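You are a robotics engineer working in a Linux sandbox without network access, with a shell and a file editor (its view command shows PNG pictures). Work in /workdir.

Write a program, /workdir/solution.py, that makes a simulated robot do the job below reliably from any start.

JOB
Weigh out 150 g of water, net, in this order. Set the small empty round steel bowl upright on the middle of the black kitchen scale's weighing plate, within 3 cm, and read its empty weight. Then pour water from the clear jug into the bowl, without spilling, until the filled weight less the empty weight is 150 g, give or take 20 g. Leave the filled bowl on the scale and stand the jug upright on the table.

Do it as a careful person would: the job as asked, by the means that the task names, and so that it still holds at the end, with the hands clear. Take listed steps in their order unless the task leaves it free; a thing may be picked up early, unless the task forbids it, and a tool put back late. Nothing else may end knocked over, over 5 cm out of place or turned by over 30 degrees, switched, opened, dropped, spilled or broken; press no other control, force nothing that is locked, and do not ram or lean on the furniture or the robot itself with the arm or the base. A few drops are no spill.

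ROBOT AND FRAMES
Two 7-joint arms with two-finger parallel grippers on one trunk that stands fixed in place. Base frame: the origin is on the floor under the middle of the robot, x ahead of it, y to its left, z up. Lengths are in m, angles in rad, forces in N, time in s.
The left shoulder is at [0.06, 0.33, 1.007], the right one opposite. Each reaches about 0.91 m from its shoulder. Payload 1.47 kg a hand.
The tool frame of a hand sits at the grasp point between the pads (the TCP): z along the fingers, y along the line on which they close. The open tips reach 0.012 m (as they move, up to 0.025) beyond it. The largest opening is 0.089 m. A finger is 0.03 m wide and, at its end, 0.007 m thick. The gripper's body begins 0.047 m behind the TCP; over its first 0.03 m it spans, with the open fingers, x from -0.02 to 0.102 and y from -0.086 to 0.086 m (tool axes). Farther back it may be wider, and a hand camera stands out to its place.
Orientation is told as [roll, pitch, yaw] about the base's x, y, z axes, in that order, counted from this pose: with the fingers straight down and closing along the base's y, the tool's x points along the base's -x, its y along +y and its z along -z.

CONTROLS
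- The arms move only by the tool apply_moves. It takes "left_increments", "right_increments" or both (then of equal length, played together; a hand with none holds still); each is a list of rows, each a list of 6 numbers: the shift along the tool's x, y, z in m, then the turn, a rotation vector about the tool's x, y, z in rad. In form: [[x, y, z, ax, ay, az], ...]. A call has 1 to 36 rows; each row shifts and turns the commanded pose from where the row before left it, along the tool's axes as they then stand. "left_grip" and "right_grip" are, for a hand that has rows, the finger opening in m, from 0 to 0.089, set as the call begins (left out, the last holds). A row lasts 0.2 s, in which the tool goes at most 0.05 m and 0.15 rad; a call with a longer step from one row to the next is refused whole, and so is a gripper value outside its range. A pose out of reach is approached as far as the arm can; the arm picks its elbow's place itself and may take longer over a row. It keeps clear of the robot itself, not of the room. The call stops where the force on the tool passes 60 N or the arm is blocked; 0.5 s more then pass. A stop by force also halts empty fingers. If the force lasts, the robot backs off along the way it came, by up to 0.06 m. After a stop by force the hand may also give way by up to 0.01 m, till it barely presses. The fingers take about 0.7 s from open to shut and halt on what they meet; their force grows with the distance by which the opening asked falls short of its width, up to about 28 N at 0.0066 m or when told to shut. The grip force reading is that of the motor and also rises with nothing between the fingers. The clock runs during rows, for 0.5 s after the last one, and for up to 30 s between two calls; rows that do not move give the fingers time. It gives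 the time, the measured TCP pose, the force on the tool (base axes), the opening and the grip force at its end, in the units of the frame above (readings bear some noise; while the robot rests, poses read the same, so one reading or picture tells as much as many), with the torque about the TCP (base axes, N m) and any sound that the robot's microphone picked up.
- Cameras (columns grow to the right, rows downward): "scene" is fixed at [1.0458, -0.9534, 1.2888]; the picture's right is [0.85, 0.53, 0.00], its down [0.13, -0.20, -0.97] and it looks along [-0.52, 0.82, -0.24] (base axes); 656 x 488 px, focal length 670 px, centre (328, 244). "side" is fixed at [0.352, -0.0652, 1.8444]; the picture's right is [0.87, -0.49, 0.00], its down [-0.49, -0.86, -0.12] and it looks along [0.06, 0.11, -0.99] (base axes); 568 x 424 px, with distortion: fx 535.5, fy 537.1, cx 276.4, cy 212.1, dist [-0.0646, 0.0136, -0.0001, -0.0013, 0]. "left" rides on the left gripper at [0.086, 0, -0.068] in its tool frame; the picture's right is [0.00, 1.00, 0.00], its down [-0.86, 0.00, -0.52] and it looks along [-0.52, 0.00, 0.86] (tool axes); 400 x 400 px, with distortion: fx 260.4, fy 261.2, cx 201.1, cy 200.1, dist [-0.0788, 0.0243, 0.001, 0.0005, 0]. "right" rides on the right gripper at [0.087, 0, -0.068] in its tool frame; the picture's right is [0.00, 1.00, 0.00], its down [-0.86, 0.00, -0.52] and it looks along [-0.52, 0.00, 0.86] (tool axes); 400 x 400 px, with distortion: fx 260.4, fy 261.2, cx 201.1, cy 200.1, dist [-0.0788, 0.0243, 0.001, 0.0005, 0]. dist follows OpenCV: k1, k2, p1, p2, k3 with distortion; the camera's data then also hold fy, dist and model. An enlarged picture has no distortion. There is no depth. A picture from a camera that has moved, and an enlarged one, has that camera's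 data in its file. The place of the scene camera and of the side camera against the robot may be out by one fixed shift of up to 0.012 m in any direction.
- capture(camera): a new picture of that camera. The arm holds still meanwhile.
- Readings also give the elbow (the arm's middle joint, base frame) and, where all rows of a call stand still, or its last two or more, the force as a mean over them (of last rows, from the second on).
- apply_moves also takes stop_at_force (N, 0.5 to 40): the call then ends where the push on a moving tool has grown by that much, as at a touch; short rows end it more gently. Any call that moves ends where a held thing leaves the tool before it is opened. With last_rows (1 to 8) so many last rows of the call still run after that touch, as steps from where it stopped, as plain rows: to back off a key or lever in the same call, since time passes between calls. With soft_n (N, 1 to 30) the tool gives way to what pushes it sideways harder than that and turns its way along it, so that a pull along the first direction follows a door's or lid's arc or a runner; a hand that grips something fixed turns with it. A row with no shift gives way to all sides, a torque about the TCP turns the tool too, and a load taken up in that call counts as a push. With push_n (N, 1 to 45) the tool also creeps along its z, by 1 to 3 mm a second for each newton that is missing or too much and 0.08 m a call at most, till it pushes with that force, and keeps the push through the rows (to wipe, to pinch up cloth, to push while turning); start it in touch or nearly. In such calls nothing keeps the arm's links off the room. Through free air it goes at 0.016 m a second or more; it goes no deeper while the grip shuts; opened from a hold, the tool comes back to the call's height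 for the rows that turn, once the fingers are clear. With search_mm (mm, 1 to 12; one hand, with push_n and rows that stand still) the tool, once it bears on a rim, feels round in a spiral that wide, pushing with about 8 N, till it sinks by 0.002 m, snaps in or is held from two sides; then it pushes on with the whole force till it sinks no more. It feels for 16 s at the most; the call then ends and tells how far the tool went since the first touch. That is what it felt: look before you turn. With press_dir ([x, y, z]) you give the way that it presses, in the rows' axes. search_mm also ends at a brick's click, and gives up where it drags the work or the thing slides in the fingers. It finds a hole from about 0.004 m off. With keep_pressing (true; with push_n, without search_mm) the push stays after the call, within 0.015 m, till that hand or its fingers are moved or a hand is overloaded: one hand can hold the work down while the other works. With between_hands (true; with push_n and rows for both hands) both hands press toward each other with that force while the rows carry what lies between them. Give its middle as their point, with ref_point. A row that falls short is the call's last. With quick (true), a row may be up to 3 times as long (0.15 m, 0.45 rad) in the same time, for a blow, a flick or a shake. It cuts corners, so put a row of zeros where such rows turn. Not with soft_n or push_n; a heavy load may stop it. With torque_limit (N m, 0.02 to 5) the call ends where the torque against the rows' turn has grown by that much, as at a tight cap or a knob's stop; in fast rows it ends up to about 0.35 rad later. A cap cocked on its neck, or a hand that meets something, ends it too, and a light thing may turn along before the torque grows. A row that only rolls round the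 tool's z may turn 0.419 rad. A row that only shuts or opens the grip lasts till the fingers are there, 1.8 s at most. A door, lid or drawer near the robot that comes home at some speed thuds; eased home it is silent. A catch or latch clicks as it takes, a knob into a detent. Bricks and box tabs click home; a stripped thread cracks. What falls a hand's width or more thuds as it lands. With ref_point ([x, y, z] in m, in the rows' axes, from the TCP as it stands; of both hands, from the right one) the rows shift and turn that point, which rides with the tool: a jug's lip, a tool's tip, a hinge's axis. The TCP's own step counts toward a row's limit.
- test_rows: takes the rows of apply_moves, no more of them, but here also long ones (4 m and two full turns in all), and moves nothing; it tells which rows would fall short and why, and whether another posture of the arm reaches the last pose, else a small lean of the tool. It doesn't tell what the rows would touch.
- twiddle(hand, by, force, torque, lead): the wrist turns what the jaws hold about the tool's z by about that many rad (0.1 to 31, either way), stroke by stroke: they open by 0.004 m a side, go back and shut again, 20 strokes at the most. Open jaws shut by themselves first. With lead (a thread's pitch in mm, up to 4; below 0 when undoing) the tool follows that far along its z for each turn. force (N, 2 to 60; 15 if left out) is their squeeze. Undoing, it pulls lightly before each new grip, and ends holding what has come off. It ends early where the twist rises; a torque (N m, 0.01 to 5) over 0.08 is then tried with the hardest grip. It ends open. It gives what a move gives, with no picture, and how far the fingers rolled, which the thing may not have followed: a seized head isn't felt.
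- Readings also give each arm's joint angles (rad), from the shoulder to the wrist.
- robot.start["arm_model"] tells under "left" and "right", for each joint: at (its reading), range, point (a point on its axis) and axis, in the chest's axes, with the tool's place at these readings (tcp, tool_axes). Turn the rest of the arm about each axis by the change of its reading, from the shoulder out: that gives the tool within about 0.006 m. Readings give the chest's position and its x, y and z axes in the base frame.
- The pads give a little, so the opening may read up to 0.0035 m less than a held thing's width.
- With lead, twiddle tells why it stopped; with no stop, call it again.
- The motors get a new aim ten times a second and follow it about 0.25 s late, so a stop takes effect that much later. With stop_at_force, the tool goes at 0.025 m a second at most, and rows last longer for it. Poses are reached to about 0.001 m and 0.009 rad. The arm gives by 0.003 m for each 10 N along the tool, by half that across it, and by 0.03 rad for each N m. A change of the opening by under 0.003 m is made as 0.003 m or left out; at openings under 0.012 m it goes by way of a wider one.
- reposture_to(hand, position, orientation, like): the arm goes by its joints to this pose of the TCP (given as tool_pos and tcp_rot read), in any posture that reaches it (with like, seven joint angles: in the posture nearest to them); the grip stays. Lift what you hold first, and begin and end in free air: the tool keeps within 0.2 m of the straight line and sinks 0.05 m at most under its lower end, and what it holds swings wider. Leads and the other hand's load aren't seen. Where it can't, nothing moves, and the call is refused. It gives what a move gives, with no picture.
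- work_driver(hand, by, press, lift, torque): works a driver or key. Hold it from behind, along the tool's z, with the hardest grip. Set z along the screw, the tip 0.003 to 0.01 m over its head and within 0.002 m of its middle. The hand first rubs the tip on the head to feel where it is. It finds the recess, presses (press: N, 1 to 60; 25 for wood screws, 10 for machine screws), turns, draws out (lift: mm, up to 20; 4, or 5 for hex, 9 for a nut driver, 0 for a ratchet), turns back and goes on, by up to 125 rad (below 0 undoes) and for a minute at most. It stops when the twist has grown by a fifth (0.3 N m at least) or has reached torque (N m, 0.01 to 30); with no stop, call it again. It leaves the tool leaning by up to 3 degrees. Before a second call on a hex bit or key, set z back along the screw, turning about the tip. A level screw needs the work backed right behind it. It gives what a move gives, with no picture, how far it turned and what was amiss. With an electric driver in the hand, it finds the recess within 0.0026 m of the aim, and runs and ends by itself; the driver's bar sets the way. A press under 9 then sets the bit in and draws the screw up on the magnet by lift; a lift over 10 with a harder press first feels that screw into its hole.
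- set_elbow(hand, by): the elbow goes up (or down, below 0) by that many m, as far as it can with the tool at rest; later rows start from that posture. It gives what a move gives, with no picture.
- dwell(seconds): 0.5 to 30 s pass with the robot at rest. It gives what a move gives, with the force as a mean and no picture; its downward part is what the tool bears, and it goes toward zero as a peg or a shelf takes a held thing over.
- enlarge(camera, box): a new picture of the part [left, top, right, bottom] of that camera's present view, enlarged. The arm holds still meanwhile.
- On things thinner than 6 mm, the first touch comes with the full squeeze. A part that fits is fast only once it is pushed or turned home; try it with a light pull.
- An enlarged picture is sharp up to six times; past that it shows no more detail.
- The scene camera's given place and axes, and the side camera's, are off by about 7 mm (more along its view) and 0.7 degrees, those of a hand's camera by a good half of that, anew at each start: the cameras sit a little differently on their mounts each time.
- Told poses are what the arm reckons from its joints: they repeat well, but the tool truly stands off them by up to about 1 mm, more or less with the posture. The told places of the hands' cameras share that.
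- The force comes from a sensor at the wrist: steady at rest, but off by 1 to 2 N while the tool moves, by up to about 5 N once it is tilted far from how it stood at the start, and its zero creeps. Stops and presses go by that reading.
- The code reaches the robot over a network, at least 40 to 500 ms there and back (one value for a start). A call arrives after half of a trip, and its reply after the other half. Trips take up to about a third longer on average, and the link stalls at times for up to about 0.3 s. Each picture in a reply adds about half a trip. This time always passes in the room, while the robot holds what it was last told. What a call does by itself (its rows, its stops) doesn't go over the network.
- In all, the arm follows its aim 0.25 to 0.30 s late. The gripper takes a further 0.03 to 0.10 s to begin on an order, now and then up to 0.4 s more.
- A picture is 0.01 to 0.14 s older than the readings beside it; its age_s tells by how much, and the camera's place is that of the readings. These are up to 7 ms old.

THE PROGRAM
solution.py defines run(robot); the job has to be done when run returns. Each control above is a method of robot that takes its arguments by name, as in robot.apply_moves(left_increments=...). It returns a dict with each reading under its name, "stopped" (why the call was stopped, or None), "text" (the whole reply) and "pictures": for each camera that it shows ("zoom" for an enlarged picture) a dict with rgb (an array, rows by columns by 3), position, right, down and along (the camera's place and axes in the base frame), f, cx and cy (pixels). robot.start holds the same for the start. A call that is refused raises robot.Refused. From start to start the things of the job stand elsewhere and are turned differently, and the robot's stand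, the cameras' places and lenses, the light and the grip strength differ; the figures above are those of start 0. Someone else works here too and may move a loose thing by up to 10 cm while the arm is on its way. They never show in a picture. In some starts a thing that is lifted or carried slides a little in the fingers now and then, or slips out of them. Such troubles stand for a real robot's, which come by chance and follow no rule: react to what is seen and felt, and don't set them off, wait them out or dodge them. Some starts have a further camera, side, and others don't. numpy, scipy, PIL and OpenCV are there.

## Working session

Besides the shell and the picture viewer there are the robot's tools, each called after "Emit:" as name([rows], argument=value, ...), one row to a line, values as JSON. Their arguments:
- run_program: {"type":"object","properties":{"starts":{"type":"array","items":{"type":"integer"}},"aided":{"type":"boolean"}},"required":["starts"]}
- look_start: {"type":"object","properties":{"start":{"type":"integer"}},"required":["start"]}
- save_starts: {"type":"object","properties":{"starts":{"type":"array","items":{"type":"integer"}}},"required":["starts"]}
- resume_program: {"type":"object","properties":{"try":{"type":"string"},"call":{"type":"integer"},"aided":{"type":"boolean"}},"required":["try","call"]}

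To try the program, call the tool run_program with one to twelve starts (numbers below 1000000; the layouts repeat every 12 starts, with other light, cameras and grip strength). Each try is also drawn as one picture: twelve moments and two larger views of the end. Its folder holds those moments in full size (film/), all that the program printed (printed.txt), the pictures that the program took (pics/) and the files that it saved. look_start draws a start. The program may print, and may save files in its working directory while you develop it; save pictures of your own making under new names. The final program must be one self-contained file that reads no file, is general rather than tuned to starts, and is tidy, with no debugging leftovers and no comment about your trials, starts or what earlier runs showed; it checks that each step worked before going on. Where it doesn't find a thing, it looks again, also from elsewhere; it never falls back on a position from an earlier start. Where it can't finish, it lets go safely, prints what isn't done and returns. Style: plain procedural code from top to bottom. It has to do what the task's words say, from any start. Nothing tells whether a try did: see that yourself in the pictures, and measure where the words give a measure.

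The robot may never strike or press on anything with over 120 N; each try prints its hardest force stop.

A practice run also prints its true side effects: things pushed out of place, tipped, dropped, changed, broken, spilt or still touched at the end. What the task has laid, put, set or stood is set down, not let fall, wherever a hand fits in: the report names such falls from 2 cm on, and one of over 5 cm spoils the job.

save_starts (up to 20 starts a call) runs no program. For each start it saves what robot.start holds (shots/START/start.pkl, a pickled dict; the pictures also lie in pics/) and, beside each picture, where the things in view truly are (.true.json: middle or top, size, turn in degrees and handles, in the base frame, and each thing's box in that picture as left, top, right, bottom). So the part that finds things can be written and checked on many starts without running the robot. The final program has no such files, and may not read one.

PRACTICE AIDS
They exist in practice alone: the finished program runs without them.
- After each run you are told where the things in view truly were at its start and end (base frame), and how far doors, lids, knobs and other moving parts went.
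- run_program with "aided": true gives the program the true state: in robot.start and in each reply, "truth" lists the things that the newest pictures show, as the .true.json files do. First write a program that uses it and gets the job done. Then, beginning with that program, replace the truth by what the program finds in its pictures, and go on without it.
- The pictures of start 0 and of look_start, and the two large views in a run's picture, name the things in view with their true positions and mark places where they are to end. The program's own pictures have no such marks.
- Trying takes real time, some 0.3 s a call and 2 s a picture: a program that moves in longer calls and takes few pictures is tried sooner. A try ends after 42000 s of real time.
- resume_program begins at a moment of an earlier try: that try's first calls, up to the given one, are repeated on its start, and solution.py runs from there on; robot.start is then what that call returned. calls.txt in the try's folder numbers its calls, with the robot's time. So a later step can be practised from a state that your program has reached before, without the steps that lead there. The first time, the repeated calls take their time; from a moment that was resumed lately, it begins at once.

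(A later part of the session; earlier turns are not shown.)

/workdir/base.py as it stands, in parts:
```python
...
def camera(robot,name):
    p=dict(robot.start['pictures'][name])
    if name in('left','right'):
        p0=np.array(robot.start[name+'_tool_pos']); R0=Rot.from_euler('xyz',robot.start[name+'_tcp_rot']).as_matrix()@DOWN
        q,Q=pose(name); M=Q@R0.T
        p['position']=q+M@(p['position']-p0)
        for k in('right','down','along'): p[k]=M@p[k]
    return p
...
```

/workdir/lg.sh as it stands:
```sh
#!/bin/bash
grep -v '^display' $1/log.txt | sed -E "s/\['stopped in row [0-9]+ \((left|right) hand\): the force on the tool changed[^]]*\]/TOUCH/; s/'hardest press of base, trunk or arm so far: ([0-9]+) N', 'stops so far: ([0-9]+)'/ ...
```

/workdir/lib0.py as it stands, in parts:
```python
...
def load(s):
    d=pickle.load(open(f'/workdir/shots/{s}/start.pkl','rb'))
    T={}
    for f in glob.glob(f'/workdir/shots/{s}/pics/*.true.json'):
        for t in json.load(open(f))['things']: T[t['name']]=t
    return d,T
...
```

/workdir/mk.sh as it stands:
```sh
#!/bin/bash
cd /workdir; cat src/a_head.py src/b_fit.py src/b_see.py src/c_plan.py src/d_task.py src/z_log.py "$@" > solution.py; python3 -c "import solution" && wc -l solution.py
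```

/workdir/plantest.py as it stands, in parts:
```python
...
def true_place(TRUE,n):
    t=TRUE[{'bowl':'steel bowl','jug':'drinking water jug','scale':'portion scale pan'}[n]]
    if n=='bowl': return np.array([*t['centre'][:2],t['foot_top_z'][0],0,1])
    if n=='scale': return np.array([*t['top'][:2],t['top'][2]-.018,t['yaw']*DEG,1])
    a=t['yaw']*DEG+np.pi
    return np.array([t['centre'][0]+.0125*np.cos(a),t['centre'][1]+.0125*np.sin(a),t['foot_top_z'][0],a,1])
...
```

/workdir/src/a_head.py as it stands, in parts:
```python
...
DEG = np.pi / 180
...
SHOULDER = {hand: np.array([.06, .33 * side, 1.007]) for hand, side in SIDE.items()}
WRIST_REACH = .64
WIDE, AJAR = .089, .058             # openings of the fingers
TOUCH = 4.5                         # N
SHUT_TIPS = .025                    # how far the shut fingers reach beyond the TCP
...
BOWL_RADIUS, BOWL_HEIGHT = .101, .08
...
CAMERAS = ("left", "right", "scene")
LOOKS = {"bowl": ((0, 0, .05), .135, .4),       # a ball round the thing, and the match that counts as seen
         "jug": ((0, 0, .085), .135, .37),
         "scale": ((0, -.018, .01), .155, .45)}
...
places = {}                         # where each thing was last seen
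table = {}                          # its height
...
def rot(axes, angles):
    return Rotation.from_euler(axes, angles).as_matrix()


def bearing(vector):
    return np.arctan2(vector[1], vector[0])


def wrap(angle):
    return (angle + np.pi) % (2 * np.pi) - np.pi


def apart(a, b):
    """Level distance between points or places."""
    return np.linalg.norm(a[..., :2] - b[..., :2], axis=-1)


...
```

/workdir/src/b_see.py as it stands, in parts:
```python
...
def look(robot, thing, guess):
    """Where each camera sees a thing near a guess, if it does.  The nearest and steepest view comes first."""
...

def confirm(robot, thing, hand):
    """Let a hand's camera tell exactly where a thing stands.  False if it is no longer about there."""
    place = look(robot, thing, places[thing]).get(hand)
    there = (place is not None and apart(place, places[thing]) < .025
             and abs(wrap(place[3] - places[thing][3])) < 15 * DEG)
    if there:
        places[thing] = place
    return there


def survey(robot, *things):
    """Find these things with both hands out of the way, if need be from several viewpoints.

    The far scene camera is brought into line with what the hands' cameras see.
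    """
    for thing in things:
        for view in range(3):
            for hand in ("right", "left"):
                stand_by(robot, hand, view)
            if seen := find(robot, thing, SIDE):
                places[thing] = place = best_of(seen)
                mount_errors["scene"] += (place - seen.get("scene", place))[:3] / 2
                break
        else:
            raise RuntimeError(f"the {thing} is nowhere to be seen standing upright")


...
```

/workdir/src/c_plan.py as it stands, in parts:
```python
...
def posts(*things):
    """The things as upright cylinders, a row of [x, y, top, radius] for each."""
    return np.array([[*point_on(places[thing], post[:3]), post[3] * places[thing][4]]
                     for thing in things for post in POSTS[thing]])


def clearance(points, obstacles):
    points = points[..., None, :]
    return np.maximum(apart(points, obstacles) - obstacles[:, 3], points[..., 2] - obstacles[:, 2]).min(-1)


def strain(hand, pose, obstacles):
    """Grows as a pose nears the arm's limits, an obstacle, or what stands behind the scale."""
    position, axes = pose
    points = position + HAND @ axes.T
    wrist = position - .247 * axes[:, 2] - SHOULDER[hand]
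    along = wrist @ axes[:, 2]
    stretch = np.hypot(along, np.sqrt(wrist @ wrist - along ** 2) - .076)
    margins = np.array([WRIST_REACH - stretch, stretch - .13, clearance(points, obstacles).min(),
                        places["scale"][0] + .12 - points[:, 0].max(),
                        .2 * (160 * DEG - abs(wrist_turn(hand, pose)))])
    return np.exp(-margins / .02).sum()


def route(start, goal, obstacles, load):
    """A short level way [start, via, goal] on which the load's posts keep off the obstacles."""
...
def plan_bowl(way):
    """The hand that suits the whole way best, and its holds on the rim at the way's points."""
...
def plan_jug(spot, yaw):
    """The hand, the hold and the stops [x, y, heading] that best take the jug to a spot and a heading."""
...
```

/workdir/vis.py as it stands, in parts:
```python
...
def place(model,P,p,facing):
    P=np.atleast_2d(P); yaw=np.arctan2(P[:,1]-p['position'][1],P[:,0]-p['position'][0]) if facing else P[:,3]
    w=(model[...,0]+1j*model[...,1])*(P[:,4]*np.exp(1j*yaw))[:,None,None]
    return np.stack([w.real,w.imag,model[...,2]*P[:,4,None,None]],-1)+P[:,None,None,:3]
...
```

Emit:
run_program(starts=[39,40,41,42,43,44,45,46,47,48,49,50], aided=true)

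```text
start 39: the program ran to its end; ended at 257 s after 188 calls; force stops 0; side effects: none; picture: runs/017_start39/film.png
truly, at the start (base frame, m): steel bowl middle [0.581, -0.273, 0.857], turned -166.0 degrees; portion scale pan top [0.701, 0.043, 0.834], turned -6.0 degrees; drinking water jug middle [0.476, 0.057, 0.889], turned 34.0 degrees; portion scale middle [0.7, 0.025, 0.825], turned -6.0 degrees
truly, at the end (base frame, m): steel bowl middle [0.699, 0.039, 0.875], turned -167.0 degrees; portion scale pan top [0.701, 0.043, 0.834], turned -6.0 degrees; drinking water jug middle [0.5, -0.124, 0.889], turned -175.0 degrees
truly, parts that move: portion scale tare button slides from 0 (shut) to 2 (open) mm: -0 at the start, -0 to -0 on the way, -0 at the end
The empty bowl weighs 212 g.
Done: the filled bowl weighs 362 g, 150 g net, and the jug stands on the table.
real 713 s, elbow 0.38 {'reposture_to': 73, 'capture': 16, 'enlarge': 89, 'apply_moves': 371, 'dwell': 10} []

start 40: the program ran to its end; ended at 227 s after 154 calls; force stops 0; side effects: none; picture: runs/017_start40/film.png
truly, at the start (base frame, m): steel bowl middle [0.463, -0.089, 0.858], turned -96.0 degrees; portion scale pan top [0.634, 0.154, 0.836], turned -2.0 degrees; drinking water jug middle [0.395, 0.211, 0.89], turned 170.0 degrees; portion scale middle [0.633, 0.136, 0.827], turned -2.0 degrees
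truly, at the end (base frame, m): steel bowl middle [0.622, 0.155, 0.876], turned -95.0 degrees; portion scale pan top [0.634, 0.154, 0.836], turned -2.0 degrees; drinking water jug middle [0.432, -0.063, 0.89], turned -175.0 degrees
truly, parts that move: portion scale tare button slides from 0 (shut) to 2 (open) mm: -0 at the start, -0 to -0 on the way, -0 at the end
The empty bowl weighs 212 g.
Done: the filled bowl weighs 362 g, 150 g net, and the jug stands on the table.
real 674 s, elbow 0.42 {'reposture_to': 55, 'capture': 22, 'enlarge': 86, 'apply_moves': 380, 'dwell': 11} []

start 41: the program ran to its end; ended at 224 s after 140 calls; force stops 0; side effects: none; picture: runs/017_start41/film.png
truly, at the start (base frame, m): steel bowl middle [0.541, -0.253, 0.859], turned 85.0 degrees; portion scale pan top [0.679, 0.041, 0.837], turned -3.0 degrees; drinking water jug middle [0.469, -0.031, 0.891], turned -134.0 degrees
truly, at the end (base frame, m): steel bowl middle [0.678, 0.038, 0.877], turned 115.0 degrees; portion scale pan top [0.679, 0.041, 0.837], turned -3.0 degrees; drinking water jug middle [0.479, -0.122, 0.891], turned -177.0 degrees
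truly, parts that move: portion scale tare button slides from 0 (shut) to 2 (open) mm: -0 at the start, -0 to -0 on the way, -0 at the end
The empty bowl weighs 212 g.
Done: the filled bowl weighs 362 g, 150 g net, and the jug stands on the table.
real 629 s, elbow 0.38 {'reposture_to': 55, 'capture': 18, 'enlarge': 71, 'apply_moves': 362, 'dwell': 12} []

start 42: the program ran to its end; ended at 199 s after 142 calls; force stops 0; side effects: none; picture: runs/017_start42/film.png
truly, at the start (base frame, m): steel bowl middle [0.561, -0.165, 0.856], turned -122.0 degrees; portion scale pan top [0.641, 0.247, 0.834], turned 5.0 degrees; drinking water jug middle [0.422, 0.285, 0.888], turned 3.0 degrees; portion scale middle [0.642, 0.229, 0.825], turned 5.0 degrees
truly, at the end (base frame, m): steel bowl middle [0.64, 0.247, 0.874], turned -94.0 degrees; portion scale pan top [0.641, 0.247, 0.834], turned 5.0 degrees; drinking water jug middle [0.438, -0.061, 0.888], turned -174.0 degrees
truly, parts that move: portion scale tare button slides from 0 (shut) to 2 (open) mm: -0 at the start, -0 to -0 on the way, -0 at the end
The empty bowl weighs 212 g.
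Done: the filled bowl weighs 362 g, 150 g net, and the jug stands on the table.
real 633 s, elbow 0.43 {'reposture_to': 48, 'capture': 15, 'enlarge': 51, 'apply_moves': 406, 'dwell': 10} []

start 43: the program ran to its end; ended at 260 s after 164 calls; force stops 0; side effects: none; picture: runs/017_start43/film.png
truly, at the start (base frame, m): steel bowl middle [0.624, -0.151, 0.861], turned -1.0 degrees; portion scale pan top [0.64, 0.084, 0.839], turned -4.0 degrees; drinking water jug middle [0.41, 0.205, 0.893], turned -9.0 degrees; portion scale middle [0.639, 0.066, 0.83], turned -4.0 degrees
truly, at the end (base frame, m): steel bowl middle [0.633, 0.084, 0.879], turned 4.0 degrees; portion scale pan top [0.64, 0.084, 0.839], turned -4.0 degrees; drinking water jug middle [0.437, -0.08, 0.893], turned -175.0 degrees
truly, parts that move: portion scale tare button slides from 0 (shut) to 2 (open) mm: -0 at the start, -0 to -0 on the way, -0 at the end
The empty bowl weighs 212 g.
Done: the filled bowl weighs 362 g, 150 g net, and the jug stands on the table.
real 654 s, elbow 0.39 {'reposture_to': 64, 'capture': 25, 'enlarge': 99, 'apply_moves': 342, 'dwell': 12} []

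start 44: the program ran to its end; ended at 240 s after 155 calls; force stops 0; side effects: none; picture: runs/017_start44/film.png
truly, at the start (base frame, m): steel bowl middle [0.522, -0.128, 0.853], turned -17.0 degrees; portion scale pan top [0.648, 0.18, 0.83], turned 5.0 degrees; drinking water jug middle [0.478, 0.139, 0.885], turned -82.0 degrees; portion scale middle [0.649, 0.162, 0.821], turned 5.0 degrees
truly, at the end (base frame, m): steel bowl middle [0.647, 0.182, 0.871], turned 15.0 degrees; portion scale pan top [0.648, 0.18, 0.83], turned 5.0 degrees; drinking water jug middle [0.465, -0.062, 0.885], turned -176.0 degrees
truly, parts that move: portion scale tare button slides from 0 (shut) to 2 (open) mm: -0 at the start, -0 to -0 on the way, -0 at the end
The empty bowl weighs 212 g.
Done: the filled bowl weighs 362 g, 150 g net, and the jug stands on the table.
real 645 s, elbow 0.40 {'reposture_to': 54, 'capture': 24, 'enlarge': 77, 'apply_moves': 357, 'dwell': 11} []

start 45: the program ran to its end; ended at 203 s after 140 calls; force stops 0; side effects: none; picture: runs/017_start45/film.png
truly, at the start (base frame, m): steel bowl middle [0.411, -0.21, 0.859], turned 111.0 degrees; portion scale pan top [0.59, 0.041, 0.836], turned -5.0 degrees; drinking water jug middle [0.372, 0.039, 0.891], turned -14.0 degrees; portion scale middle [0.588, 0.024, 0.827], turned -5.0 degrees; portion scale tare button middle [0.635, -0.067, 0.837], slid to -0.0 (shut 0.0, open 0.002)
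truly, at the end (base frame, m): steel bowl middle [0.593, 0.04, 0.877], turned 112.0 degrees; portion scale pan top [0.59, 0.041, 0.836], turned -5.0 degrees; drinking water jug middle [0.393, -0.121, 0.891], turned -176.0 degrees
truly, parts that move: portion scale tare button slides from 0 (shut) to 2 (open) mm: -0 at the start, -0 to -0 on the way, -0 at the end
The empty bowl weighs 212 g.
Done: the filled bowl weighs 362 g, 150 g net, and the jug stands on the table.
real 574 s, elbow 0.38 {'reposture_to': 50, 'capture': 15, 'enlarge': 49, 'apply_moves': 328, 'dwell': 10} []

start 46: the program ran to its end; ended at 252 s after 206 calls; force stops 0; side effects: none; picture: runs/017_start46/film.png
truly, at the start (base frame, m): steel bowl middle [0.526, -0.224, 0.854], turned -162.0 degrees; portion scale pan top [0.663, 0.13, 0.831], turned -4.0 degrees; drinking water jug middle [0.396, 0.218, 0.886], turned 170.0 degrees; portion scale middle [0.661, 0.113, 0.822], turned -4.0 degrees
truly, at the end (base frame, m): steel bowl middle [0.658, 0.128, 0.872], turned -159.0 degrees; portion scale pan top [0.663, 0.13, 0.831], turned -4.0 degrees; drinking water jug middle [0.396, 0.218, 0.886], turned 170.0 degrees
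truly, parts that move: portion scale tare button slides from 0 (shut) to 2 (open) mm: -0 at the start, -0 to -0 on the way, -0 at the end
The empty bowl weighs 212 g.
Stopped: not enough water could be poured.  Not done: pour the water; check the bowl and the jug.
real 541 s, elbow 0.39 {'reposture_to': 123, 'capture': 15, 'enlarge': 116, 'apply_moves': 121, 'dwell': 2} []

start 47: the program ran to its end; ended at 311 s after 179 calls; force stops 0; side effects: none; picture: runs/017_start47/film.png
truly, at the start (base frame, m): steel bowl middle [0.649, -0.062, 0.863], turned -119.0 degrees; portion scale pan top [0.643, 0.272, 0.84], turned 6.0 degrees; drinking water jug middle [0.476, 0.151, 0.895], turned 101.0 degrees; portion scale middle [0.645, 0.254, 0.831], turned 6.0 degrees
truly, at the end (base frame, m): steel bowl middle [0.642, 0.272, 0.881], turned -145.0 degrees; portion scale pan top [0.643, 0.272, 0.84], turned 6.0 degrees; drinking water jug middle [0.474, -0.056, 0.895], turned 175.0 degrees
truly, parts that move: portion scale tare button slides from 0 (shut) to 2 (open) mm: -0 at the start, -0 to -0 on the way, -0 at the end
The empty bowl weighs 212 g.
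Done: the filled bowl weighs 362 g, 150 g net, and the jug stands on the table.
real 721 s, elbow 0.43 {'reposture_to': 102, 'capture': 28, 'enlarge': 128, 'apply_moves': 330, 'dwell': 12} ['stops so far: 1']

start 48: the program ran to its end; ended at 222 s after 164 calls; force stops 0; side effects: none; picture: runs/017_start48/film.png
truly, at the start (base frame, m): steel bowl middle [0.562, -0.163, 0.864], turned -88.0 degrees; portion scale pan top [0.582, 0.127, 0.842], turned 5.0 degrees; drinking water jug middle [0.375, 0.116, 0.896], turned -13.0 degrees; portion scale middle [0.583, 0.109, 0.833], turned 5.0 degrees; portion scale tare button middle [0.646, 0.029, 0.843], slid to -0.0 (shut 0.0, open 0.002)
truly, at the end (base frame, m): steel bowl middle [0.582, 0.126, 0.882], turned -57.0 degrees; portion scale pan top [0.582, 0.127, 0.842], turned 5.0 degrees; drinking water jug middle [0.387, -0.064, 0.896], turned -174.0 degrees; portion scale middle [0.583, 0.109, 0.833], turned 5.0 degrees
truly, parts that move: portion scale tare button slides from 0 (shut) to 2 (open) mm: -0 at the start, -0 to -0 on the way, -0 at the end
The empty bowl weighs 212 g.
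Done: the filled bowl weighs 362 g, 150 g net, and the jug stands on the table.
real 669 s, elbow 0.40 {'reposture_to': 61, 'capture': 22, 'enlarge': 83, 'apply_moves': 370, 'dwell': 10} []

start 49: the program ran to its end; ended at 195 s after 142 calls; force stops 0; side effects: none; picture: runs/017_start49/film.png
truly, at the start (base frame, m): steel bowl middle [0.637, -0.142, 0.853], turned -90.0 degrees; portion scale pan top [0.681, 0.15, 0.83], turned -3.0 degrees; drinking water jug middle [0.407, 0.041, 0.885], turned -69.0 degrees
truly, at the end (base frame, m): steel bowl middle [0.671, 0.148, 0.871], turned -87.0 degrees; portion scale pan top [0.681, 0.15, 0.83], turned -3.0 degrees; drinking water jug middle [0.478, -0.061, 0.885], turned -176.0 degrees
truly, parts that move: portion scale tare button slides from 0 (shut) to 2 (open) mm: -0 at the start, -0 to -0 on the way, -0 at the end
The empty bowl weighs 212 g.
Done: the filled bowl weighs 362 g, 150 g net, and the jug stands on the table.
real 572 s, elbow 0.38 {'reposture_to': 46, 'capture': 16, 'enlarge': 57, 'apply_moves': 329, 'dwell': 10} []

start 50: the program ran to its end; ended at 215 s after 154 calls; force stops 0; side effects: none; picture: runs/017_start50/film.png
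truly, at the start (base frame, m): steel bowl middle [0.429, -0.094, 0.863], turned -164.0 degrees; portion scale pan top [0.629, 0.156, 0.841], turned 5.0 degrees; drinking water jug middle [0.445, 0.124, 0.895], turned 99.0 degrees; portion scale middle [0.63, 0.138, 0.832], turned 5.0 degrees
truly, at the end (base frame, m): steel bowl middle [0.631, 0.151, 0.881], turned -135.0 degrees; portion scale pan top [0.629, 0.156, 0.841], turned 5.0 degrees; drinking water jug middle [0.437, -0.068, 0.895], turned -176.0 degrees
truly, parts that move: portion scale tare button slides from 0 (shut) to 2 (open) mm: -0 at the start, -0 to -0 on the way, -0 at the end
The empty bowl weighs 212 g.
Done: the filled bowl weighs 362 g, 150 g net, and the jug stands on the table.
real 667 s, elbow 0.38 {'reposture_to': 49, 'capture': 21, 'enlarge': 75, 'apply_moves': 397, 'dwell': 11} []
```

```bash
cd /workdir; cat > lc.sh <<'E'
#!/bin/bash
./lg.sh $1 | sed -E 's/ q \[[^]]*\]//; s/ e-?[0-9.]+ [0-9]+s//' | cut -c1-${2:-170}
E
chmod +x lc.sh; ./lc.sh runs/017_start46 | grep -n -A12 'plan jug' | head -30; echo; ./lg.sh runs/017_start47 | grep -n -i -B6 -A8 'stopped\|refus' | head -60 | cut -c1-250
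```

```text
48:plan jug left 1 .01 [[.41,.21,348.69],[.41,.21,365.0],[.42,-.01,365.0],[.47,-.06,365.0],[.47,-.06,365.0]]
49-L 101.9 [.327,.229,1.05] F [.1,.5,.0] gap .0888 
50-l 103.3 [.328,.229,1.007] F [.0,.2,-.1] gap .0888 
51-look 13 jug [.41,.213] l .36 [3,0] y0 s0.99 | r .48 [0,7] y-2 s1.01 | s .45 [0,-5] y-1 s1.00
52-l 106.8 [.327,.23,1.05] F [.1,.5,.3] gap .0888 
53-L 110.7 [.36,.15,1.2] F [.3,.6,-.3] gap .0888 
54-look 14 bowl [.661,.126] l .47 [4,-2] y0 s0.99 | r .54 [0,7] y0 s1.02 | s .43 [4,0] y0 s1.00
55-look 15 jug [.41,.213] l .42 [2,-3] y-1 s1.00 | r .54 [0,7] y-1 s1.01 | s .42 [0,-3] y-3 s1.00
56-look 16 scale [.663,.128] l .31 [-6,-6] y2 s0.94 | r .66 [-3,8] y0 s1.01 | s .54 [2,-3] y0 s1.00
57:plan jug left 1 .01 [[.41,.21,348.69],[.41,.21,365.0],[.43,-.01,365.0],[.47,-.06,365.0],[.47,-.06,365.0]]
58-L 120.2 [.328,.229,1.05] F [.4,.0,.2] gap .0888 
59-l 121.8 [.328,.23,1.007] F [-.6,.8,-.3] gap .0888 
60-look 17 jug [.41,.213] l .36 [2,0] y-1 s1.00 | r .49 [-1,7] y-2 s1.01 | s .44 [1,-4] y0 s1.00
61-l 125.2 [.328,.23,1.05] F [.3,.4,.1] gap .0888 
62-L 129.0 [.36,.15,1.2] F [.2,.2,.0] gap .0888 
63-look 18 bowl [.662,.126] l .48 [3,-2] y0 s0.99 | r .56 [-1,7] y0 s1.02 | s .44 [5,-1] y0 s1.00
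64-look 19 jug [.41,.213] l .43 [1,-2] y-1 s1.00 | r .55 [0,8] y1 s1.00 | s .43 [0,-3] y-3 s1.00
65-look 20 scale [.663,.128] l .32 [-7,-7] y2 s0.94 | r .67 [-2,7] y-0 s1.00 | s .53 [2,-3] y0 s1.00
66:plan jug left 1 .01 [[.41,.21,349.38],[.41,.21,357.19],[.42,-.01,365.0],[.47,-.06,365.0],[.47,-.06,365.0]]
67-L 139.0 [.327,.229,1.05] F [-.4,.3,-.3] gap .0888 
68-l 140.4 [.326,.229,1.008] F [-.1,.0,.1] gap .0888 
69-look 21 jug [.41,.214] l .35 [3,1] y-4 s0.99 | r .49 [-1,8] y-1 s1.01 | s .45 [1,-3] y-4 s1.00
70-l 144.0 [.326,.229,1.05] F [.2,.2,-.4] gap .0888 
71-L 147.8 [.36,.15,1.2] F [.1,.3,.1] gap .0888 
72-look 22 bowl [.661,.126] l .47 [4,-2] y0 s0.99 | r .55 [-1,7] y0 s1.02 | s .43 [5,-1] y0 s1.00
73-look 23 jug [.41,.214] l .44 [1,-3] y-1 s1.00 | r .55 [0,7] y-2 s1.01 | s .41 [0,-4] y-2 s1.00
74-look 24 scale [.663,.128] l .32 [-7,-8] y2 s0.93 | r .67 [-2,8] y-0 s1.01 | s .53 [2,-3] y-0 s1.00
75:plan jug left 1 .01 [[.41,.21,349.03],[.41,.21,357.02],[.42,-.01,365.0],[.47,-.06,365.0],[.47,-.06,365.0]]
76-L 157.7 [.326,.229,1.05] F [.0,.2,.0] gap .0888 
77-l 159.1 [.327,.229,1.008] F [.4,.4,-.1] gap .0888 

30-l 80.8 [.623,-.019,.951] F [-.4,.0,.3] gap .058 q [.1,.5,.6,1.7,-.4,.6,1.9] e0.29 6s 
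31-l 82.3 [.63,-.02,.932] F [.0,.0,.8] gap .058 q [.1,.5,.6,1.7,-.4,.6,1.9] e0.29 4s 
32-l 86.3 [.655,-.034,.867] F [-.4,-.5,.4] gap .058 q [.2,.7,.5,1.6,-.6,.6,1.9] e0.27 10s 
33-l 87.8 [.654,-.034,.867] F [-.6,.2,.9] gap .0108 q [.2,.7,.5,1.6,-.6,.6,1.9] e0.27 3s <bowl [.723,-.071,.864] foot .821 yaw -116.0 tilt 1>
34-l 89.9 [.654,-.034,.906] F [-.6,-.2,-1.6] gap .0116 q [.1,.6,.5,1.6,-.5,.6,1.9] e0.28 3s <bowl [.722,-.073,.903] foot .856 yaw -116.0 tilt 3>
35-l 93.3 [.64,.26,.905] F [-.2,.0,-2.0] gap .0116 q [-.8,.4,1.0,2.0,-.1,.6,.9] e0.41 6s <bowl [.696,.205,.902] foot .855 yaw -131.0 tilt 3>
36:l 95.9 [.617,.298,.906] F [-.1,.0,-1.9] gap .0116 q [-1.0,.4,1.1,2.1,-.0,.6,.6] e0.43 5s ['the left forearm leant on something,up to 23 N','stops so far: 1','stopped in row 5 (left hand): the arm was blocked (forearm on something outside); the com
37-l 97.5 [.639,.26,.906] F [-.4,-.3,-2.0] gap .0116 q [-.8,.4,.9,2.0,-.1,.6,.8] e0.41 3s ['stops so far: 1'] <bowl [.695,.205,.903] foot .856 yaw -131.0 tilt 3>
38-l 101.0 [.656,-.034,.905] F [.3,.2,-1.9] gap .0116 q [.2,.6,.5,1.6,-.5,.6,1.9] e0.27 6s ['stops so far: 1'] <bowl [.724,-.072,.902] foot .855 yaw -116.0 tilt 3>
39:l 105.8 [.656,-.034,.869] F [-.3,-.1,-.9] gap .0116 q [.2,.7,.5,1.6,-.5,.5,1.9] e0.27 8s ['stops so far: 1','stopped in row 20 (left hand): the force on the tool changed by as much as was asked; the '] <bowl [.724,-.072,.866] foot .819 yaw -116.0 
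40-l 107.4 [.656,-.034,.869] F [.0,-.4,.4] gap .0576 q [.2,.7,.5,1.6,-.5,.6,1.9] e0.27 4s ['stops so far: 1'] <bowl [.724,-.073,.863] foot .822 yaw -116.0 tilt 0>
41-l 109.7 [.638,-.023,.914] F [-.3,-.3,.1] gap .0576 q [.1,.5,.5,1.7,-.5,.6,1.9] e0.28 6s ['stops so far: 1'] 
42-l 111.9 [.638,-.023,1.05] F [-.1,-.3,.4] gap .0576 q [.1,.4,.6,1.4,-.3,.9,1.8] e0.28 6s ['stops so far: 1'] 
43-L 117.8 [.36,.15,1.2] F [.0,-.1,-.4] gap .0576 q [.7,-.4,-.1,1.8,-.1,1.6,-2.5] e0.38 14s ['stops so far: 1'] 
44-l 119.3 [.36,.15,1.2] F [.1,-.1,-.1] gap .0888 q [.7,-.4,-.1,1.8,-.1,1.6,-2.5] e0.38 4s ['stops so far: 1'] 
45-look 10 bowl [.726,-.074] l .50 [1,-4] y0 s1.01 | r .52 [2,3] y0 s1.00 | s .44 [3,-5] y0 s1.02
46-look 11 jug [.478,.134] l .55 [0,-4] y-1 s1.01 | r .46 [1,5] y-1 s0.99 | s .35 [-5,-8] y1 s1.01
47-look 12 scale [.643,.268] l .60 [0,-4] y1 s0.99 | r .74 [0,6] y1 s1.01 | s .61 [-3,4] y1 s1.02
--
56-l 147.8 [.653,-.032,.868] F [-.3,-.2,.6] gap .0576 q [.3,.6,.3,1.6,-.4,.5,1.9] e0.26 10s ['stops so far: 1'] 
57-l 149.3 [.653,-.033,.868] F [-.5,.7,1.5] gap .0108 q [.3,.6,.3,1.6,-.4,.5,1.9] e0.26 3s ['stops so far: 1'] <bowl [.722,-.07,.864] foot .821 yaw -115.0 tilt 1>
58-l 151.3 [.652,-.032,.906] F [-.5,-.3,-1.9] gap .0108 q [.2,.6,.4,1.6,-.4,.6,1.8] e0.26 4s ['stops so far: 1'] <bowl [.721,-.07,.902] foot .858 yaw -115.0 tilt 2>
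59-l 154.8 [.64,.26,.906] F [-.1,-.2,-1.9] gap .0108 q [-.7,.3,.8,2.0,.1,.6,.8] e0.39 7s ['stops so far: 1'] <bowl [.697,.207,.902] foot .858 yaw -129.0 tilt 2>
60-l 156.9 [.602,.339,.906] F [-.1,-.3,-2.3] gap .0108 q [-1.0,.3,.9,2.1,.2,.7,.2] e0.41 4s ['stops so far: 1'] <bowl [.642,.272,.902] foot .859 yaw -145.0 tilt 2>
61-look 15 scale [.643,.268] l .36 [-1,0] y0 s1.00 | r .56 [0,5] y1 s1.01 | s .60 [-3,4] y1 s1.02
62:l 163.8 [.602,.339,.886] F [-.6,-.3,-1.0] gap .0112 q [-.9,.3,.8,2.1,.2,.7,.2] e0.41 9s ['stops so far: 1','stopped in row 12 (left hand): the force on the tool changed by as much as was asked; the '] <bowl [.642,.272,.882] foot .839 yaw -145.0 ti
63-l 165.2 [.602,.339,.886] F [-.1,-.1,.1] gap .0584 q [-.9,.3,.8,2.1,.2,.7,.2] e0.41 3s ['stops so far: 1'] <bowl [.642,.272,.881] foot .84 yaw -145.0 tilt 0>
64-l 167.7 [.592,.357,.932] F [-.3,-.3,.3] gap .0584 q [-1.0,.2,.9,2.0,.3,.8,.2] e0.39 3s ['stops so far: 1'] 
65-l 169.8 [.591,.357,1.05] F [-.3,-.1,.6] gap .0584 q [-1.0,.1,.9,1.8,.4,1.2,.2] e0.36 2s ['stops so far: 1'] 
66-L 173.9 [.36,.15,1.2] F [.2,-.7,.1] gap .0584 q [.7,-.4,-.0,1.8,-.1,1.6,-2.5] e0.38 5s ['stops so far: 1'] 
67-l 175.4 [.36,.15,1.2] F [.1,-.3,.0] gap .0888 q [.7,-.4,-.0,1.8,-.1,1.6,-2.5] e0.38 2s ['stops so far: 1'] 
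68-look 16 bowl [.643,.268] l .49 [0,-3] y0 s1.00 | r .46 [4,7] y0 s1.01 | s .41 [-4,9] y0 s1.02
69-look 17 jug [.478,.135] l .50 [-1,-5] y-1 s1.01 | r .47 [1,5] y-0 s1.00 | s .33 [-3,-13] y1 s1.01
70-look 18 scale [.643,.268] l .37 [-3,-4] y2 s0.99 | r .60 [1,6] y0 s1.01 | s .68 [-1,-2] y1 s1.02
--
83-l 210.6 [.465,.2,.947] F [.8,1.0,.9] gap .0212 q [.2,-.2,.1,2.3,.2,.9,-1.2] e0.33 3s ['stops so far: 1'] < jug [.478,.142,.895] foot .822 yaw 102.0 tilt 0>
84-l 212.3 [.464,.199,.96] F [-.2,-.3,-4.9] gap .0212 q [.2,-.2,.1,2.3,.2,1.0,-1.2] e0.33 3s ['stops so far: 1'] < jug [.478,.142,.908] foot .835 yaw 103.0 tilt 0>
85-l 213.8 [.466,.2,.96] F [.0,-.1,-5.2] gap .0212 q [.2,-.2,.1,2.3,.2,1.0,-1.2] e0.33 2s ['stops so far: 1'] 
86-l 215.4 [.449,.19,.96] F [.0,-.2,-5.0] gap .0212 q [.2,-.2,.1,2.3,.2,1.0,-1.2] e0.33 3s ['stops so far: 1'] < jug [.459,.132,.909] foot .836 yaw 100.0 tilt 0>
87-l 218.3 [.465,.01,.962] F [-.1,.0,-4.9] gap .0212 q [.4,.1,.3,2.0,.1,1.0,-.8] e0.29 5s ['stops so far: 1'] < jug [.476,-.047,.91] foot .838 yaw 100.0 tilt 0>
88-l 222.1 [.408,-.066,.96] F [.5,-.6,-4.6] gap .0212 q [.5,.1,.4,1.9,-.2,1.0,1.1] e0.27 8s ['stops so far: 1'] < jug [.466,-.06,.908] foot .835 yaw -175.0 tilt 0>
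89:l 224.7 [.407,-.066,.946] F [.3,-.7,-2.8] gap .0212 q [.5,.2,.4,1.9,-.2,1.0,1.1] e0.27 5s ['stops so far: 1','stopped in row 9 (left hand): the force on the tool changed by as much as was asked; the c'] < jug [.466,-.06,.895] foot .822 yaw -175.0 
90-l 226.1 [.408,-.066,.946] F [-.2,-.7,-.1] gap .058 q [.5,.2,.4,1.9,-.2,1.0,1.1] e0.27 2s ['stops so far: 1'] 
91-l 229.0 [.396,-.067,1.086] F [.4,-.2,-.4] gap .058 q [.5,.1,.4,1.6,-.2,1.4,1.1] e0.28 3s ['stops so far: 1'] 
92-l 230.6 [.396,-.067,1.086] F [.4,-.1,-.3] gap .0888 q [.5,.1,.4,1.6,-.2,1.4,1.1] e0.28 2s ['stops so far: 1'] 
93-look 20 jug [.479,-.06] l .65 [2,1] y-1 s0.99 | r .49 [4,5] y-2 s1.00 | s .35 [2,-18] y2 s1.00
94-l 235.3 [.396,-.067,1.086] F [.3,-.1,-.4] gap .0344 q [.5,.1,.4,1.6,-.2,1.4,1.1] e0.28 4s ['stops so far: 1'] 
95-L 240.2 [.385,-.018,1.084] F [-1.7,.3,.3] gap .0344 q [.3,-.3,.1,2.6,1.9,1.3,-2.4] e0.34 6s ['stops so far: 1'] 
96-l 241.8 [.385,-.017,1.004] F [-1.0,.1,.5] gap .0344 q [.3,-.1,.1,2.6,2.0,1.4,-2.6] e0.32 2s ['stops so far: 1'] 
97-l 246.3 [.385,-.018,.924] F [-1.4,-.2,.4] gap .0344 q [.3,.2,.0,2.6,2.0,1.5,-2.8] e0.30 5s ['stops so far: 1'] 
--
105-l 270.4 [.446,.082,.995] F [-1.7,-.5,-4.4] gap .0096 q [.3,-.3,.1,2.9,2.7,1.1,-2.6] e0.34 7s ['stops so far: 1'] < jug [.497,.129,.944] foot .848 yaw -137.0 tilt 17>
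106-l 274.4 [.503,.138,1.059] F [-1.3,-.3,-4.8] gap .0096 q [.3,-.4,-.1,2.7,2.4,.9,-1.9] e0.35 31s ['stops so far: 1'] < jug [.533,.165,.982] foot .869 yaw -138.0 tilt 43>
107-POUR 41.4 150 274.4
108-l 278.0 [.492,.128,1.062] F [-1.4,-.3,-4.8] gap .0096 q [.3,-.4,-.0,2.7,2.4,.9,-2.2] e0.35 5s ['stops so far: 1'] < jug [.534,.167,.998] foot .891 yaw -137.0 tilt 29>
109-l 280.7 [.446,.082,.995] F [-1.4,-.3,-5.0] gap .0096 q [.3,-.3,.1,2.9,2.7,1.1,-2.6] e0.34 4s ['stops so far: 1'] < jug [.497,.129,.944] foot .848 yaw -137.0 tilt 17>
110-l 283.9 [.388,-.063,.961] F [-1.1,.1,-5.1] gap .0096 q [.3,.1,.2,2.5,2.1,1.3,-2.7] e0.29 6s ['stops so far: 1'] < jug [.467,-.058,.929] foot .852 yaw -176.0 tilt 3>
111:l 288.3 [.389,-.062,.927] F [-1.2,.0,-3.8] gap .0096 q [.3,.2,.2,2.5,2.1,1.4,-2.8] e0.28 7s ['stops so far: 1','stopped in row 17 (left hand): the force on the tool changed by as much as was asked; the '] < jug [.469,-.057,.897] foot .821 yaw -17
112-l 289.7 [.388,-.062,.928] F [-1.3,-.4,.1] gap .034 q [.3,.2,.2,2.5,2.1,1.4,-2.8] e0.28 2s ['stops so far: 1'] < jug [.474,-.056,.895] foot .822 yaw 175.0 tilt 0>
113-l 292.2 [.384,-.012,.926] F [-1.2,.0,.2] gap .034 q [.2,.2,.1,2.6,2.0,1.5,-2.8] e0.30 3s ['stops so far: 1'] 
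```

```bash
cd /workdir && cat > ed.py <<'E'
def sub(f,a,b,n=1):
    s=open(f).read(); assert s.count(a)>=1,(f,a); open(f,'w').write(s.replace(a,b) if n==0 else s.replace(a,b,n))
def between(f,a,b,new):
    s=open(f).read(); i=s.index(a); j=s.index(b,i) if b else len(s); open(f,'w').write(s[:i]+new+s[j:])
E
python3 - <<'E'
from ed import *
between('src/b_see.py','def confirm','def survey','''def confirm(robot, thing, hand):
    """Tell whether a thing is still about where it was, and take its exact place from a hand's camera."""
    seen = {name: place for name, place in look(robot, thing, places[thing]).items()
            if apart(place, places[thing]) < .02 and abs(wrap(place[3] - places[thing][3])) < 15 * DEG}
    places[thing] = seen.get(hand, places[thing])
    return bool(seen)


''')
sub('src/c_plan.py','places["scale"][0] + .12 - points[:, 0].max(),','places["scale"][0] + .12 - points[:, 0].max(), LEFTMOST - points[:, 1].max(),')
sub('src/c_plan.py','an obstacle, or what stands behind the scale.','an obstacle, the wall, or what stands behind the scale.')
sub('src/a_head.py','WRIST_REACH = .64\n','WRIST_REACH = .64\nLEFTMOST = .4                       # hands stay within the robot\'s own width on the wall\'s side\n')
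E
for s in 39 40 41 42 43 44 45 46 47 48 49 50; do echo "== $s"; ./lc.sh runs/017_start$s | grep -E '^(plan (l|r)|bowl off|sighting|first|REFUSED|enlarge <|capture <)|reach' | tail -n +4 | cut -c1-130; done
cat > mc.py <<'E'
from plantest import *
import plantest as P
rng=np.random.default_rng(0); C=[]
P.LOG=lambda *a: C.append(a)
for s in range(12):
    d,T=load(s); out={}
    for th in ('bowl','jug','scale'):
      for k in range(10):
        while True:
            for n in ('scale','bowl','jug'): places[n]=true_place(T,n)
            a=rng.uniform(0,7); places[th][:2]+=rng.uniform(.05,.1)*np.r_[np.cos(a),np.sin(a)]
            A=posts(th); B=posts(*[n for n in places if n!=th])
            if min((apart(p,B)-B[:,3]-p[3]).min() for p in A)>.005 and places[th][0]>.34 and places[th][1]<.33: break
        table['height']=places['bowl'][2]
        spot = np.array([max(places["jug"][0], places["scale"][0] - .19), max(places["bowl"][1] - .04, min(-.06, places["scale"][1] - .16))])
        scale,jug=places['scale'],places['jug']; C.clear()
        if clearance(scale[:3], posts("jug")) < BOWL_RADIUS + .01:
            away = bearing(jug - scale); sp = scale[:3] + rot("z", away) @ [max(apart(jug, scale), .2), 0, 0]; y=away + np.copysign(90 * DEG, wrap(jug[3] - away))
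            plan_jug(sp[:2],y); jug[:2]=sp[:2]; jug[3]=y
        plan_bowl(route(places["bowl"][:2], places["scale"][:2], posts("jug"), posts("bowl")))
        out.setdefault(th,[]).append('%s%.1f'%(C[-1][1][0],C[-1][3]))
    print(s,' | '.join(k+' '+' '.join(sorted(v,key=lambda x:-float(x[1:]))[:4]) for k,v in out.items()),flush=True)
E
python3 mc.py
```

```text
== 39
plan right [[230.0,-90.0],[230.0,-90.0]] .03 [[.58,-.271],[.685,-.031],[.7,.042]]
bowl off .005852349955359849
first drop 54.4
== 40
plan left [[220.0,-90.0],[220.0,-90.0]] .02 [[.461,-.086],[.606,.084],[.628,.157]]
sighting jug [.535,.33,.817,.0,1.0] .53
sighting jug [.405,.245,.817,.0,1.0] .44
sighting jug [.415,-.21,.817,.0,1.0] .42
bowl off .006519202405202599
first drop 55.0
== 41
plan right [[210.0,-90.0],[240.0,-90.0]] .18 [[.541,-.251],[.706,-.101],[.679,.042]]
bowl off .006020797289396112
first drop 55.0
== 42
plan left [[190.0,-90.0],[220.0,-90.0]] .08 [[.557,-.165],[.652,.215],[.639,.254]]
bowl off .0062649820430708885
first drop 56.2
== 43
plan right [[210.0,-90.0],[210.0,-90.0]] .01 [[.628,-.148],[.633,-.028],[.638,.083]]
enlarge <bowl [.678,-.219,.861] foot .821 yaw -1.0 tilt 0>
sighting bowl [.68,-.22,.82,.0,1.0] 1.4
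bowl off .30088411390434056
plan right [[200.0,-90.0],[200.0,-90.0]] .01 [[.683,-.214],[.643,.046],[.638,.083]]
bowl off .007516648189186405
first drop 55.0
== 44
plan left [[210.0,-90.0],[240.0,-90.0]] .33 [[.522,-.124],[.697,.056],[.651,.185]]
sighting jug [.475,.16,.812,.0,1.0] .61
sighting jug [.475,.2,.812,.0,1.0] .49
sighting jug [.57,.075,.812,.0,1.0] .47
bowl off .0024999999999999133
first drop 54.4
== 45
plan right [[230.0,-90.0],[230.0,-90.0]] .13 [[.41,-.207],[.615,-.067],[.595,.043]]
bowl off .005147815070493554
first drop 53.8
== 46
plan right [[220.0,-90.0],[220.0,-90.0]] .01 [[.527,-.22],[.632,.05],[.663,.128]]
bowl off .002915475947422682
== 47
sighting bowl [.73,-.075,.822,.0,1.0] 1.29
plan left [[150.0,90.0],[120.0,90.0]] .9 [[.726,-.078],[.698,.202],[.643,.268]]
bowl off .3546110545372215
plan left [[150.0,90.0],[120.0,90.0]] .88 [[.725,-.077],[.698,.203],[.643,.268]]
bowl off .001118033988749871
first drop 51.400000000000006
== 48
plan right [[210.0,-90.0],[240.0,-90.0]] .15 [[.561,-.164],[.626,.096],[.586,.129]]
enlarge <bowl [.645,-.155,.864] foot .824 yaw -88.0 tilt 0>
enlarge <bowl [.659,-.153,.864] foot .824 yaw -88.0 tilt 0>
sighting bowl [.665,-.155,.823,.0,1.0] 1.26
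bowl off .2920154105522518
plan right [[210.0,-90.0],[240.0,-90.0]] .16 [[.658,-.154],[.611,.116],[.586,.129]]
bowl off .0029154759474227
first drop 52.599999999999994
== 49
plan right [[230.0,-90.0],[230.0,-90.0]] .07 [[.639,-.14],[.654,-.03],[.677,.147]]
bowl off .009340770846134711
first drop 53.8
== 50
plan right [[210.0,-90.0],[240.0,-90.0]] .21 [[.432,-.095],[.687,-.105],[.633,.157]]
bowl off .007433034373659218
sighting bowl [.63,.155,.84,.0,1.0] .86
sighting bowl [.665,.175,.84,.0,1.0] .57
sighting bowl [.65,.12,.84,.0,1.0] .57
first drop 53.8
0 bowl r0.2 r0.2 r0.2 r0.2 | jug r0.6 r0.4 r0.3 r0.3 | scale r0.1 r0.1 r0.1 r0.1
1 bowl r0.1 r0.1 r0.1 r0.1 | jug r0.4 r0.2 r0.2 r0.1 | scale r0.3 l0.2 l0.2 l0.2
2 bowl r0.2 r0.2 r0.2 r0.2 | jug r0.1 r0.1 r0.1 r0.1 | scale r0.5 r0.5 l0.2 r0.2
3 bowl r0.0 r0.0 r0.0 r0.0 | jug r0.1 r0.1 r0.1 r0.0 | scale r0.2 r0.2 r0.1 r0.1
4 bowl r0.0 l0.0 r0.0 r0.0 | jug r0.1 r0.0 r0.0 r0.0 | scale l0.2 l0.2 l0.1 l0.1
5 bowl r0.2 r0.2 r0.2 r0.2 | jug r0.4 r0.3 r0.2 r0.2 | scale r0.7 r0.4 r0.4 r0.2
6 bowl l0.1 l0.1 l0.1 l0.1 | jug l0.2 l0.2 l0.1 l0.1 | scale l0.3 l0.1 l0.1 l0.1
7 bowl r0.0 r0.0 r0.0 r0.0 | jug r0.0 r0.0 r0.0 r0.0 | scale r0.1 r0.0 r0.0 r0.0
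8 bowl r0.3 r0.3 l0.3 r0.3 | jug r0.6 r0.5 r0.4 r0.3 | scale l0.3 l0.3 l0.2 l0.2
9 bowl l0.2 l0.2 l0.2 r0.2 | jug r0.4 r0.4 r0.1 r0.1 | scale r0.1 r0.1 r0.1 r0.1
10 bowl r0.0 r0.0 r0.0 r0.0 | jug r0.1 r0.0 r0.0 r0.0 | scale l0.1 r0.1 l0.1 l0.1
11 bowl l0.9 l0.8 l0.7 l0.6 | jug l0.6 l0.5 l0.5 l0.5 | scale l0.9 l0.3 l0.3 l0.3
```

```bash
cd /workdir && for s in 40 44 50; do ./lc.sh runs/017_start$s | tail -n +20 | grep -B2 -A2 '^sighting' | grep '^look\|^sight'; echo; done; python3 - <<'E'
import re,glob,numpy as np
R={}
for f in glob.glob('runs/01[57]*/log.txt'):
    for l in open(f):
        if l.startswith('look'):
            th=l.split()[2]
            for c,s,x,y in re.findall(r'([lrs]) (-?\d\.\d\d) \[(-?\d+), (-?\d+)\]',l):
                e=np.hypot(int(x),int(y)); R.setdefault((th,c,e<(12 if c=='l' else 18 if c=='r' else 32)),[]).append(float(s))
for k in sorted(R):
    a=np.sort(R[k]); print(k,len(a),np.percentile(a,[0,2,5,10,50]).round(2) if k[2] else a[-6:])
E
```

```text
look 7 bowl [.461,-.086] l .57 [1,1] y0 s1.00 | r .41 [4,4] y0 s1.01 | s .54 [-6,3] y0 s1.02
look 8 jug [.407,.209] l .36 [4,0] y1 s1.00 | r .09 [11,16] y1 s0.99 | s .34 [-11,15] y3 s1.02
sighting jug [.535,.33,.817,.0,1.0] .53
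look 9 jug [.535,.33] r .12 [147,136] y49 s1.04 | s .08 [155,140] y47 s0.94
sighting jug [.405,.245,.817,.0,1.0] .44
look 10 jug [.405,.245] l .30 [4,13] y1 s1.04 | r .09 [9,10] y1 s1.00 | s .33 [-31,63] y2 s1.06
sighting jug [.415,-.21,.817,.0,1.0] .42
look 11 jug [.415,-.21] l .17 [21,-414] y-149 s0.99 | r .20 [26,-387] y-150 s0.95 | s .11 [-17,-425] y-150 s0.96

look 7 bowl [.522,-.124] l .58 [-1,0] y0 s1.00 | r .45 [3,3] y0 s1.01 | s .49 [-1,9] y0 s1.01
look 8 jug [.476,.156] l .29 [0,6] y-145 s1.04 | r .09 [-9,24] y-147 s0.99 | s .26 [-3,35] y-147 s1.02
sighting jug [.475,.16,.812,.0,1.0] .61
look 9 jug [.475,.16] l .26 [0,6] y13 s1.05 | r .11 [-13,25] y15 s1.04 | s .29 [-3,35] y13 s1.03
sighting jug [.475,.2,.812,.0,1.0] .49
look 10 jug [.475,.2] l .18 [-4,64] y13 s1.05 | r .10 [-4,26] y12 s1.00 | s .28 [-5,53] y13 s1.06
sighting jug [.57,.075,.812,.0,1.0] .47
look 11 jug [.57,.075] l .21 [92,-87] y-48 s1.08 | r .15 [68,-56] y-48 s1.00 | s .12 [110,-70] y-49 s0.95

look 16 bowl [.639,.152] r .40 [1,3] y0 s1.01 | s .40 [5,-3] y0 s0.98
sighting bowl [.63,.155,.84,.0,1.0] .86
look 17 bowl [.63,.155] r .40 [1,7] y0 s1.00 | s .40 [5,-3] y0 s0.98
sighting bowl [.665,.175,.84,.0,1.0] .57
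look 18 bowl [.665,.175] r .33 [9,17] y0 s0.94 | s .40 [5,-3] y0 s0.98
sighting bowl [.65,.12,.84,.0,1.0] .57
look 19 bowl [.65,.12] r .32 [-6,-4] y0 s1.02 | s .41 [5,-3] y0 s0.98
look 20 bowl [.636,.148] r .41 [0,3] y0 s1.00 | s .40 [5,-3] y0 s0.98

('bowl', 'l', np.False_) 10 [0.13 0.13 0.14 0.15 0.2  0.28]
('bowl', 'l', np.True_) 98 [0.15 0.18 0.43 0.47 0.54]
('bowl', 'r', np.False_) 11 [0.12 0.18 0.19 0.2  0.32 0.33]
('bowl', 'r', np.True_) 132 [0.26 0.35 0.41 0.42 0.51]
('bowl', 's', np.False_) 13 [0.16 0.19 0.34 0.39 0.39 0.39]
('bowl', 's', np.True_) 130 [0.33 0.34 0.34 0.37 0.5 ]
('jug', 'l', np.False_) 11 [0.18 0.19 0.2  0.21 0.25 0.3 ]
('jug', 'l', np.True_) 159 [0.26 0.29 0.31 0.35 0.47]
('jug', 'r', np.False_) 14 [0.14 0.14 0.15 0.18 0.2  0.22]
('jug', 'r', np.True_) 157 [0.09 0.27 0.37 0.42 0.49]
('jug', 's', np.False_) 13 [0.29 0.33 0.37 0.39 0.39 0.48]
('jug', 's', np.True_) 163 [0.16 0.22 0.26 0.33 0.46]
('scale', 'l', np.False_) 9 [0.22 0.24 0.24 0.28 0.52 0.57]
('scale', 'l', np.True_) 110 [0.22 0.24 0.25 0.28 0.38]
('scale', 'r', np.False_) 6 [0.18 0.25 0.26 0.27 0.73 0.75]
('scale', 'r', np.True_) 113 [0.35 0.4  0.49 0.57 0.63]
('scale', 's', np.False_) 16 [0.61 0.62 0.65 0.66 0.7  0.7 ]
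('scale', 's', np.True_) 103 [0.23 0.36 0.47 0.52 0.6 ]
```

```bash
cd /workdir && python3 - <<'E'
from ed import *
sub('src/a_head.py','.135, .4),       #','.135, .37),      #'); sub('src/a_head.py','((0, 0, .085), .135, .37)','((0, 0, .085), .135, .35)')
E
./mk.sh
```

```text
849 solution.py
```

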